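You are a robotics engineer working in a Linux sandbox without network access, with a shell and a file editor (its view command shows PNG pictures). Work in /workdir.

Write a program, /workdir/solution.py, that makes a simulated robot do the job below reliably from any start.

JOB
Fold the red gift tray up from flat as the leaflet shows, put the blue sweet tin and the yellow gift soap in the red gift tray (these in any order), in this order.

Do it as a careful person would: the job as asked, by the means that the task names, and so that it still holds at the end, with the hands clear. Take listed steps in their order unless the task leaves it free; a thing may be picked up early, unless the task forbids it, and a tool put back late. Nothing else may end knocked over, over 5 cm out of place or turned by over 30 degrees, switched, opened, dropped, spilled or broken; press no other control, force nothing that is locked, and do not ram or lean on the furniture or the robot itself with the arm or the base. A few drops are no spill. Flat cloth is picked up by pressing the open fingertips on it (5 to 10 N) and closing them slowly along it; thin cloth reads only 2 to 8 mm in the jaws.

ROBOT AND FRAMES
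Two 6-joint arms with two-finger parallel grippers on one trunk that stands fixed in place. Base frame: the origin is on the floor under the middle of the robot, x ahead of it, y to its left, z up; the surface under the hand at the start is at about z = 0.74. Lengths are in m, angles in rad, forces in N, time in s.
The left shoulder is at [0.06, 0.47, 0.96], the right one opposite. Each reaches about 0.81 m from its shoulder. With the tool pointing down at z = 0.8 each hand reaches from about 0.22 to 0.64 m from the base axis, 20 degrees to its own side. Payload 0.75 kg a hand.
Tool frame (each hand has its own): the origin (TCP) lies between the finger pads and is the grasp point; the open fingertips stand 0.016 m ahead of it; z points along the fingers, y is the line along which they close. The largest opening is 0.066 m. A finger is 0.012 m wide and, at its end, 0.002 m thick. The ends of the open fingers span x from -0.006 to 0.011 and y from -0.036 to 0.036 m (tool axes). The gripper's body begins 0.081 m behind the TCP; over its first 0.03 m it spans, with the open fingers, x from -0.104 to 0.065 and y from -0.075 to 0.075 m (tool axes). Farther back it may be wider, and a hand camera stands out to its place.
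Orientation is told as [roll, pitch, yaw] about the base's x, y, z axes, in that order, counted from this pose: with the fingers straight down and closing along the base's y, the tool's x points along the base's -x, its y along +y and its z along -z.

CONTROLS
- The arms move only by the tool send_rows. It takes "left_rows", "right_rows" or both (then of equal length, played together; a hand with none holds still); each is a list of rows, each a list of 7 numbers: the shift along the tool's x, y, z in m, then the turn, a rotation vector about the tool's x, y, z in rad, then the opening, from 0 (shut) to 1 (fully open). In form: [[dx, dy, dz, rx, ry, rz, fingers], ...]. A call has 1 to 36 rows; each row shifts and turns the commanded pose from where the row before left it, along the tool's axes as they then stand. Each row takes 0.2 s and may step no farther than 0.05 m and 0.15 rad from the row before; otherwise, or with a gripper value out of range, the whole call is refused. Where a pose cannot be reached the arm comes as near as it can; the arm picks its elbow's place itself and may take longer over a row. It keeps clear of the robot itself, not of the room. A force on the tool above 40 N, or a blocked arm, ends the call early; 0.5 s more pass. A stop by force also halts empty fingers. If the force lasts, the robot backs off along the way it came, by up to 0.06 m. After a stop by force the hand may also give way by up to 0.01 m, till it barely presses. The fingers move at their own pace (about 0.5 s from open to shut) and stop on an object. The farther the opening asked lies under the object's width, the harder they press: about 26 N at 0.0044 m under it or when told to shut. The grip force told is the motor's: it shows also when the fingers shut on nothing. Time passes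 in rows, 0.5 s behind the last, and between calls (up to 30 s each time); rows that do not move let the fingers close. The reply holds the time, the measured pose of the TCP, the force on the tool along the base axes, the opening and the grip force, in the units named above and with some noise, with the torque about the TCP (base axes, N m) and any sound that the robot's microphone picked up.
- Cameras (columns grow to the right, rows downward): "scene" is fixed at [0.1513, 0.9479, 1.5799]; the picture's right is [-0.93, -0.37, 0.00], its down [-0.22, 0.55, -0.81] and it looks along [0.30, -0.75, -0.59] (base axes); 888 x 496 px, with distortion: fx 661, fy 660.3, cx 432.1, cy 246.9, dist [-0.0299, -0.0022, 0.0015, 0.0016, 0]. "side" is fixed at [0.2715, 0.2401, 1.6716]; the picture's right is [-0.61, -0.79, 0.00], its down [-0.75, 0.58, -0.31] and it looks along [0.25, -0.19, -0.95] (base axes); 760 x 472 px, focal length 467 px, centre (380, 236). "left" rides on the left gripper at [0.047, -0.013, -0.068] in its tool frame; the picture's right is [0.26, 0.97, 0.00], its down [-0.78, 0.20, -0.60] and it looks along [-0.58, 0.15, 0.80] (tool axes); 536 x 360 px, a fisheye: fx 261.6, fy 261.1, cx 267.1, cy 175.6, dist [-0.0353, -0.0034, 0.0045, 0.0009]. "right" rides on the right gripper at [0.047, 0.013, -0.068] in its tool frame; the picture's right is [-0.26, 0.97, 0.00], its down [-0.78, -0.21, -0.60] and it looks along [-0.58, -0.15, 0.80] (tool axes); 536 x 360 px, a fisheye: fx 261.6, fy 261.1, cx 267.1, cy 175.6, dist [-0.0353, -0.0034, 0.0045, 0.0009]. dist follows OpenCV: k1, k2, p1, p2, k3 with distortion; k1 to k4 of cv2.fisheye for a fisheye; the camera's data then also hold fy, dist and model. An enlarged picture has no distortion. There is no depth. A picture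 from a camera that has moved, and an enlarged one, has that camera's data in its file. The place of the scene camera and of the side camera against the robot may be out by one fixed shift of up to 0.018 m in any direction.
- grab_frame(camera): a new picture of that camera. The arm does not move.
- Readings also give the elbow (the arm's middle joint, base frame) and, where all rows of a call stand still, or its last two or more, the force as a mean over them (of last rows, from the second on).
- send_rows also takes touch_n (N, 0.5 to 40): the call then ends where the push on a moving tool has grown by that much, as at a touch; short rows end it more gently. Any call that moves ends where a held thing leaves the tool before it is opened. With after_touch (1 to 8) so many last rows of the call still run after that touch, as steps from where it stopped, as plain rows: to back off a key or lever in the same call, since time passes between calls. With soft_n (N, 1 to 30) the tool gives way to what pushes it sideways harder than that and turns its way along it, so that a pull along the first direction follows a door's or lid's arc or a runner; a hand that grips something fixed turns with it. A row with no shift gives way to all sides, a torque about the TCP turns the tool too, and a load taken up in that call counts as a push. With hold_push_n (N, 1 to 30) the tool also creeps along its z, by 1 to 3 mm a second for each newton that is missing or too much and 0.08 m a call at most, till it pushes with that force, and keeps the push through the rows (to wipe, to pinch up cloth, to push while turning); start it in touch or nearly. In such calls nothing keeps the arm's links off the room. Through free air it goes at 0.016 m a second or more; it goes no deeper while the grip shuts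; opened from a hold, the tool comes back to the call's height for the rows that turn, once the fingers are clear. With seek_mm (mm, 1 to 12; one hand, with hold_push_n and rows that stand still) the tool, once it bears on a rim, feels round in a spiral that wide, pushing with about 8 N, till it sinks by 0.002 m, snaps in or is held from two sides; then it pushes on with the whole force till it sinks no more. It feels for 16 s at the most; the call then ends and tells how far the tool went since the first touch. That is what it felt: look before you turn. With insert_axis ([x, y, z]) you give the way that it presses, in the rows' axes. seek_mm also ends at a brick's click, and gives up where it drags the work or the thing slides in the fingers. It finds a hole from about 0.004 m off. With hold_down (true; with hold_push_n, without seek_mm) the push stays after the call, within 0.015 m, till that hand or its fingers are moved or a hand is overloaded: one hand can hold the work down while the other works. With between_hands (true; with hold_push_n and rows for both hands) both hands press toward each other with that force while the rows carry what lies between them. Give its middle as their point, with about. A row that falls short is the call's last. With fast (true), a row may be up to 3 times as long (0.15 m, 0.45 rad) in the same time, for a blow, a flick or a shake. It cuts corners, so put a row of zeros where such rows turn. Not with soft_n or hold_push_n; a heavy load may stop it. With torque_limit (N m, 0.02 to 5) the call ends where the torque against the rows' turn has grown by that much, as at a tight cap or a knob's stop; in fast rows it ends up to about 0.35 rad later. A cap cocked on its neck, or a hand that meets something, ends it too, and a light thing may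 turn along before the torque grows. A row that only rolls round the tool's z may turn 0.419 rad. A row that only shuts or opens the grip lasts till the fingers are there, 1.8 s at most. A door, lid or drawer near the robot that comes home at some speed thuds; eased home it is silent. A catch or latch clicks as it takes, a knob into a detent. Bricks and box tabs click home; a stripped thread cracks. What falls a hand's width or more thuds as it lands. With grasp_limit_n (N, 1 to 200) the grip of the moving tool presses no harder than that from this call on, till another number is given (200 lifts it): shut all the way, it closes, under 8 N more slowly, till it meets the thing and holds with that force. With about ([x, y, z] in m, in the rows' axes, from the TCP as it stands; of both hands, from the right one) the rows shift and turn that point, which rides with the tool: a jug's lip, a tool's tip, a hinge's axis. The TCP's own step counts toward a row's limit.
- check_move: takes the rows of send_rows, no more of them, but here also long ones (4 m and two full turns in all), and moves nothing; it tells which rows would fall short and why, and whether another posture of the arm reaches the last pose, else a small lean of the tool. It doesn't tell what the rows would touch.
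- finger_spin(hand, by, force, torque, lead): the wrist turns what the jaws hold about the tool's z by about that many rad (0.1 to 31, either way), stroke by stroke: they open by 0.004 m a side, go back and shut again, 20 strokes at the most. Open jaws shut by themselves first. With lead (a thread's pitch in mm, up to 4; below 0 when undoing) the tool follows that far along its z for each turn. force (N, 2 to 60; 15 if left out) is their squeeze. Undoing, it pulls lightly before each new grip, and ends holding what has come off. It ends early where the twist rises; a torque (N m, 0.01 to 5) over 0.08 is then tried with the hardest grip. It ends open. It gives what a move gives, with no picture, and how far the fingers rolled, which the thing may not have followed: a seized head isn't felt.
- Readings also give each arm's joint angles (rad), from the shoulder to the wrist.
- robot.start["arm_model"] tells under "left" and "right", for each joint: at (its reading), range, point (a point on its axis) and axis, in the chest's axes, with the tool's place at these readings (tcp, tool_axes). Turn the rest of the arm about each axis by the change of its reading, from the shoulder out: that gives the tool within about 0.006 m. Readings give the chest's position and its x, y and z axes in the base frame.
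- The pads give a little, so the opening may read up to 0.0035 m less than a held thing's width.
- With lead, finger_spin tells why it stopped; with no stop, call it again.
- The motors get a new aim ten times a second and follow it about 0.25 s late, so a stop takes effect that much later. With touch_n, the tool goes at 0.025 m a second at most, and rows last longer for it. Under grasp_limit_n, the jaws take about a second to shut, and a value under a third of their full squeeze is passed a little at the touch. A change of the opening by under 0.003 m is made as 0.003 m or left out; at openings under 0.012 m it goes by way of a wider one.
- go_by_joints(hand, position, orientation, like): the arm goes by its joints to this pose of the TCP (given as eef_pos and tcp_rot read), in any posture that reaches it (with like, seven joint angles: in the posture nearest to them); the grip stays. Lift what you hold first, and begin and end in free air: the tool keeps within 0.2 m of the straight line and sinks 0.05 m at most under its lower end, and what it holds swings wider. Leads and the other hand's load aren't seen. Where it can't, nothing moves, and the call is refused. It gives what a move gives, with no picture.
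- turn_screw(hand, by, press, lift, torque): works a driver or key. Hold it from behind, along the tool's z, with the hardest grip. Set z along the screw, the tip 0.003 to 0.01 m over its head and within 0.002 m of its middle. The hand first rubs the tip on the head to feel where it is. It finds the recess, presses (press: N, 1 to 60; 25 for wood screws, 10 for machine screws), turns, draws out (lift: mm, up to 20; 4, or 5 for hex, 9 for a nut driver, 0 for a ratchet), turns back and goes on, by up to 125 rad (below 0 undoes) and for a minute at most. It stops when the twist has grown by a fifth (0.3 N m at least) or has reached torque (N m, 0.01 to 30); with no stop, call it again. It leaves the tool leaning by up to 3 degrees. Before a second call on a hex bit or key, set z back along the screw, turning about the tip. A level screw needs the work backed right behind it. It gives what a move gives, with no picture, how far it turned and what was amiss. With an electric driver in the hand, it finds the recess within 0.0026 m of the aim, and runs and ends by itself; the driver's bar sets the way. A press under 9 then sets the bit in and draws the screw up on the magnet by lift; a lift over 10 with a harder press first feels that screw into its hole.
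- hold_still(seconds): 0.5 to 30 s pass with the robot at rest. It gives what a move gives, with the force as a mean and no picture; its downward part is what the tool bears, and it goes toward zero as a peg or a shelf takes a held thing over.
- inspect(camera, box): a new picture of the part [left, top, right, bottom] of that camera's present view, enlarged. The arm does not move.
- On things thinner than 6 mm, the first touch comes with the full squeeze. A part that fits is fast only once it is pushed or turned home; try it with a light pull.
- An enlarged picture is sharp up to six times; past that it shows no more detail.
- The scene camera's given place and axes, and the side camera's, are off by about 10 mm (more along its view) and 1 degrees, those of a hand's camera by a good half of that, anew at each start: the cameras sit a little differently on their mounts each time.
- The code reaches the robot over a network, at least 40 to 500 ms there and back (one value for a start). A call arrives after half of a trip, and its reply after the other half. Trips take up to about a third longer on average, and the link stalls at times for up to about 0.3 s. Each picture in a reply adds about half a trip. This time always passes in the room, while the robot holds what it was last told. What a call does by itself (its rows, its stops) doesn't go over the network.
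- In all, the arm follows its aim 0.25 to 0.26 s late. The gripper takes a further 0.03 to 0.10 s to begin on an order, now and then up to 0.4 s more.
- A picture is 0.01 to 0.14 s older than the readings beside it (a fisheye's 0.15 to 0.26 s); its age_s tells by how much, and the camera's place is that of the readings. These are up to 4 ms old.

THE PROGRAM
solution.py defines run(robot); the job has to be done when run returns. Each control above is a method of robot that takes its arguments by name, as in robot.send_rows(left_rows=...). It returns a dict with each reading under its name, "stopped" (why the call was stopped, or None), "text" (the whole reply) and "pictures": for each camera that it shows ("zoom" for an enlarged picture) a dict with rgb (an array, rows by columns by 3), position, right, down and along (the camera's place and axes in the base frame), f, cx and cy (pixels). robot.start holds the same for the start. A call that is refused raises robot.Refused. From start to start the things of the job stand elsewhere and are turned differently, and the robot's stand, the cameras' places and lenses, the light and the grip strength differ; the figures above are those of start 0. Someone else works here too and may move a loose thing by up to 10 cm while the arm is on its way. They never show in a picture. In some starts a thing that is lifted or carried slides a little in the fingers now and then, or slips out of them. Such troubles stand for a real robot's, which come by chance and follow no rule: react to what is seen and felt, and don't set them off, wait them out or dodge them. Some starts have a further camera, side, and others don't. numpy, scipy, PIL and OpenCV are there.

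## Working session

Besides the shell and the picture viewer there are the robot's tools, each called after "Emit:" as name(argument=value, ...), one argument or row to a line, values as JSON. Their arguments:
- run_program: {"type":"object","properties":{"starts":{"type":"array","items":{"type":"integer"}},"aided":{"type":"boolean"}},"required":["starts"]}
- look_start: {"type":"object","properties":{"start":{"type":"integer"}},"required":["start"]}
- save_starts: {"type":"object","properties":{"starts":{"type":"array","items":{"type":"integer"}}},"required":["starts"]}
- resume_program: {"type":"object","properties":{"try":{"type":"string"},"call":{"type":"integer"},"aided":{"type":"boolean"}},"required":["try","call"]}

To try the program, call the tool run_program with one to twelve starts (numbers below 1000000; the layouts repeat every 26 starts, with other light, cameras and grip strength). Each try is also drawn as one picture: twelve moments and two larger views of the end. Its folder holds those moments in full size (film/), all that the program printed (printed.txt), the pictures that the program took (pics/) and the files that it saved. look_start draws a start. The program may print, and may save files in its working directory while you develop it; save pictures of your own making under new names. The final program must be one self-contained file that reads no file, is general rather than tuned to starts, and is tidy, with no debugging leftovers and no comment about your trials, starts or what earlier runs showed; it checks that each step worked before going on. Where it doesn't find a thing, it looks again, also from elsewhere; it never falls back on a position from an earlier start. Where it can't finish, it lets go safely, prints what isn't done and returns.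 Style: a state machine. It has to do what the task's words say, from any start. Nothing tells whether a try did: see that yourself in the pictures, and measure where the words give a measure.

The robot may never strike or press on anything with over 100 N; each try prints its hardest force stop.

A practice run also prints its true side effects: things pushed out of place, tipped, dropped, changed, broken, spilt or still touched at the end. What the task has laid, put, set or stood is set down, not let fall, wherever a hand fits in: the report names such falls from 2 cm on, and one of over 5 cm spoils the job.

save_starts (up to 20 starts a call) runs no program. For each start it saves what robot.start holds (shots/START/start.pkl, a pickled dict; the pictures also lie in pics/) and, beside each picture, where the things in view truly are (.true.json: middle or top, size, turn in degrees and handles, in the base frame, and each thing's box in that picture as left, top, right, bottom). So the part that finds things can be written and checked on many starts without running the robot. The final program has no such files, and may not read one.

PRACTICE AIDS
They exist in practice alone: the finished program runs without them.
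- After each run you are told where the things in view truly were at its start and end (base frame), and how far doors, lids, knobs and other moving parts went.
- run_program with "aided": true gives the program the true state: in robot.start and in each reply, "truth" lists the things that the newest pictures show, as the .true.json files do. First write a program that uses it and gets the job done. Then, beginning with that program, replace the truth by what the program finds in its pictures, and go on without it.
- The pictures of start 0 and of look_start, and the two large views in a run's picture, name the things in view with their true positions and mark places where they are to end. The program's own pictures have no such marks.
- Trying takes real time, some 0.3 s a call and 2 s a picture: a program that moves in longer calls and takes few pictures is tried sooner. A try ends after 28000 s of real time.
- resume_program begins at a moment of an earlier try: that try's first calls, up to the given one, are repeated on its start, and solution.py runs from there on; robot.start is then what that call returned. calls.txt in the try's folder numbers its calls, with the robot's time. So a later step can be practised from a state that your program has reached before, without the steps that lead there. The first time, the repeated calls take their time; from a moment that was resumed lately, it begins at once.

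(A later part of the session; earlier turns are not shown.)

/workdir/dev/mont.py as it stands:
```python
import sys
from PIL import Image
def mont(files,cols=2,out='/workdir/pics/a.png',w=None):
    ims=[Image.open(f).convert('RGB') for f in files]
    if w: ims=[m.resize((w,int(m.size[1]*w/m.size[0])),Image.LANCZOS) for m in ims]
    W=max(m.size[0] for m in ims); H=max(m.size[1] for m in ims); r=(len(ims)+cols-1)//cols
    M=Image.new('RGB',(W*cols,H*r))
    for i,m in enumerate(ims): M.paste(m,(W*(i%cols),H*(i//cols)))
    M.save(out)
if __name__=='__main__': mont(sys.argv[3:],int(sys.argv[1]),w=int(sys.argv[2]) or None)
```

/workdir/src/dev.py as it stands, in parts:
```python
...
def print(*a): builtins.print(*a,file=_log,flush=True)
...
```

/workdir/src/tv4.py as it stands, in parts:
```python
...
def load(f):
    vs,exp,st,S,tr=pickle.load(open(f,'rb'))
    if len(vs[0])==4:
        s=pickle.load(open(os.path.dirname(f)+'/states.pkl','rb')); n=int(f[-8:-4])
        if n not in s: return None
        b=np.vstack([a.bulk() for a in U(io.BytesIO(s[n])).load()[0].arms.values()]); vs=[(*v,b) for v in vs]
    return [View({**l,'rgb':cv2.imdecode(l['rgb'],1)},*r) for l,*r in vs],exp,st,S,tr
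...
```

View /workdir/pics/a.png

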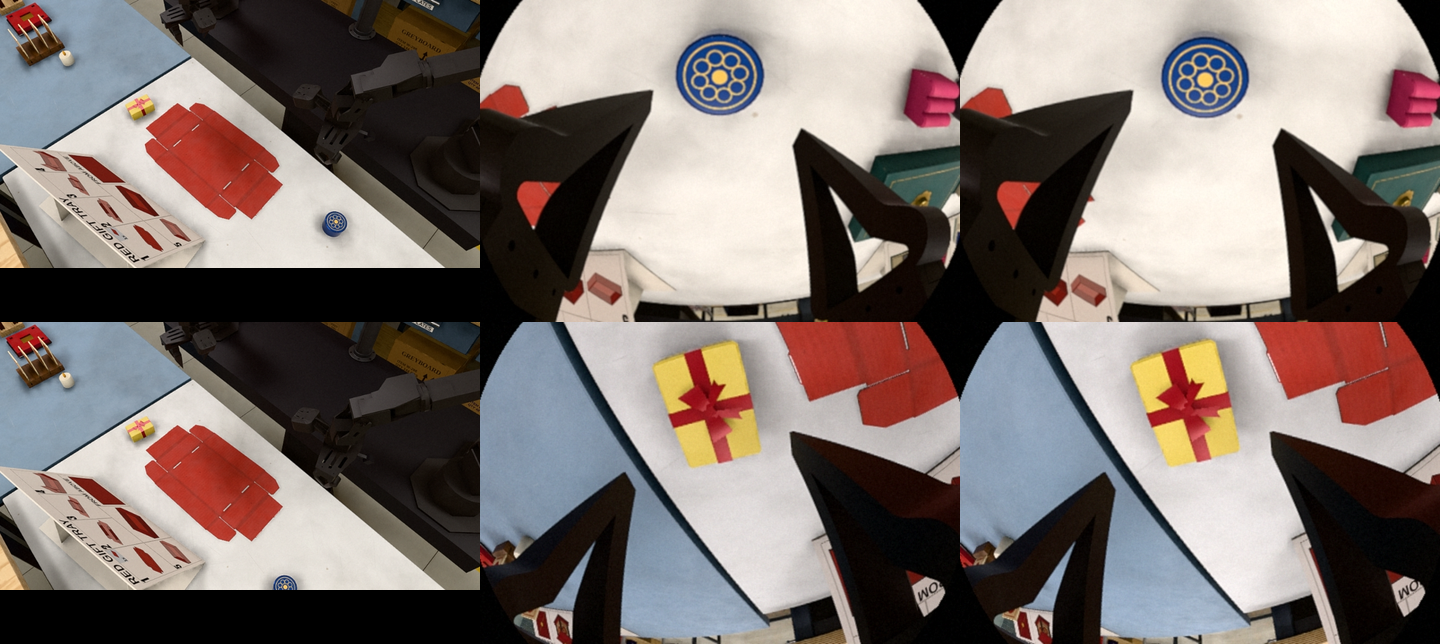

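```bash
cd /workdir/runs/076_start108/pics; python - <<'E'
from PIL import Image
a=Image.open('086_scene.png').crop((180,130,400,280)).resize((480,327)); a.save('/tmp/s1.png')
a=Image.open('113_scene.png').crop((180,130,400,280)).resize((480,327)); a.save('/tmp/s2.png')
E
python /workdir/dev/mont.py 3 480 /tmp/s1.png 088_right.png 093_right.png /tmp/s2.png 115_right.png 120_right.png; python - <<'E'
import json
for n in ('090','093','117','120'):
    j=json.load(open(f'/workdir/runs/076_start108/pics/{n}_right.json')); print(n,j.get('position'),j.get('along'))
E
```

```text
090 [0.4579, -0.2817, 0.9141] [0.5437, -0.2333, -0.8062]
093 [0.4584, -0.2812, 0.9142] [0.5447, -0.2346, -0.8052]
117 [0.3694, -0.3048, 0.9108] [0.5572, -0.2094, -0.8035]
120 [0.3684, -0.3034, 0.9113] [0.5529, -0.2112, -0.806]
```

View /workdir/pics/a.png

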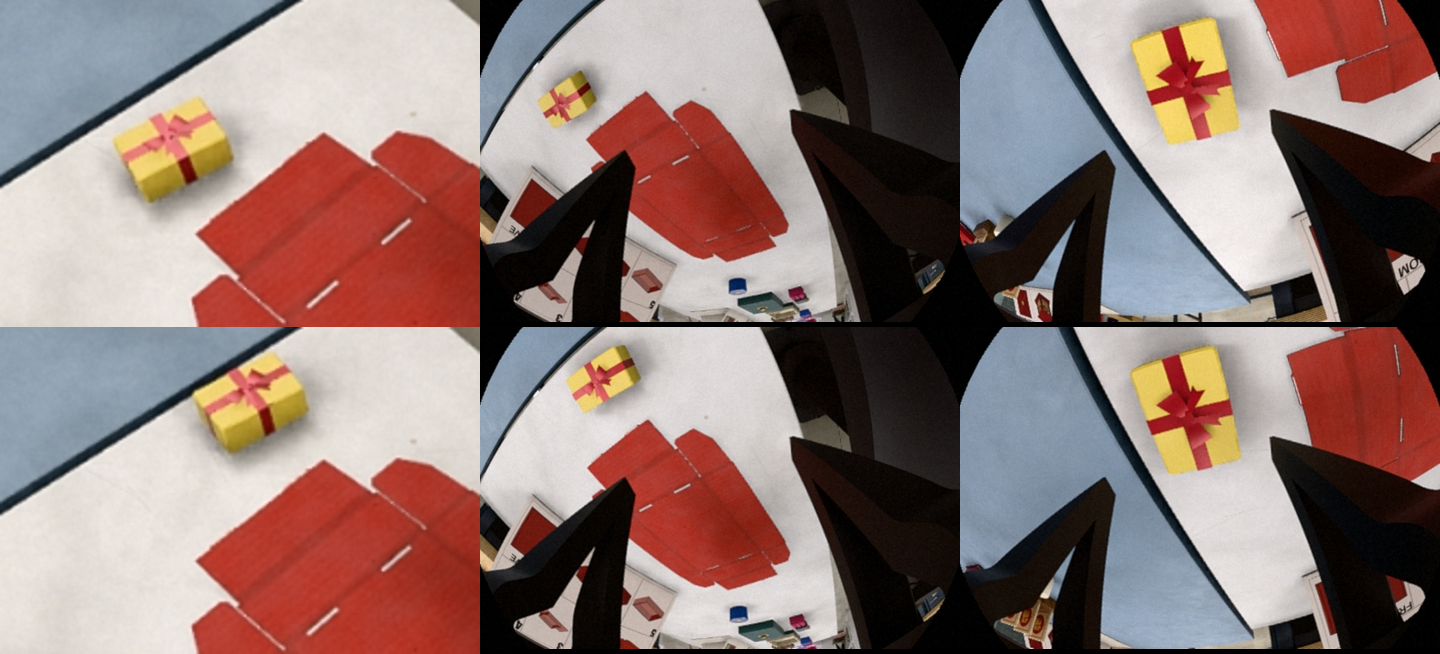

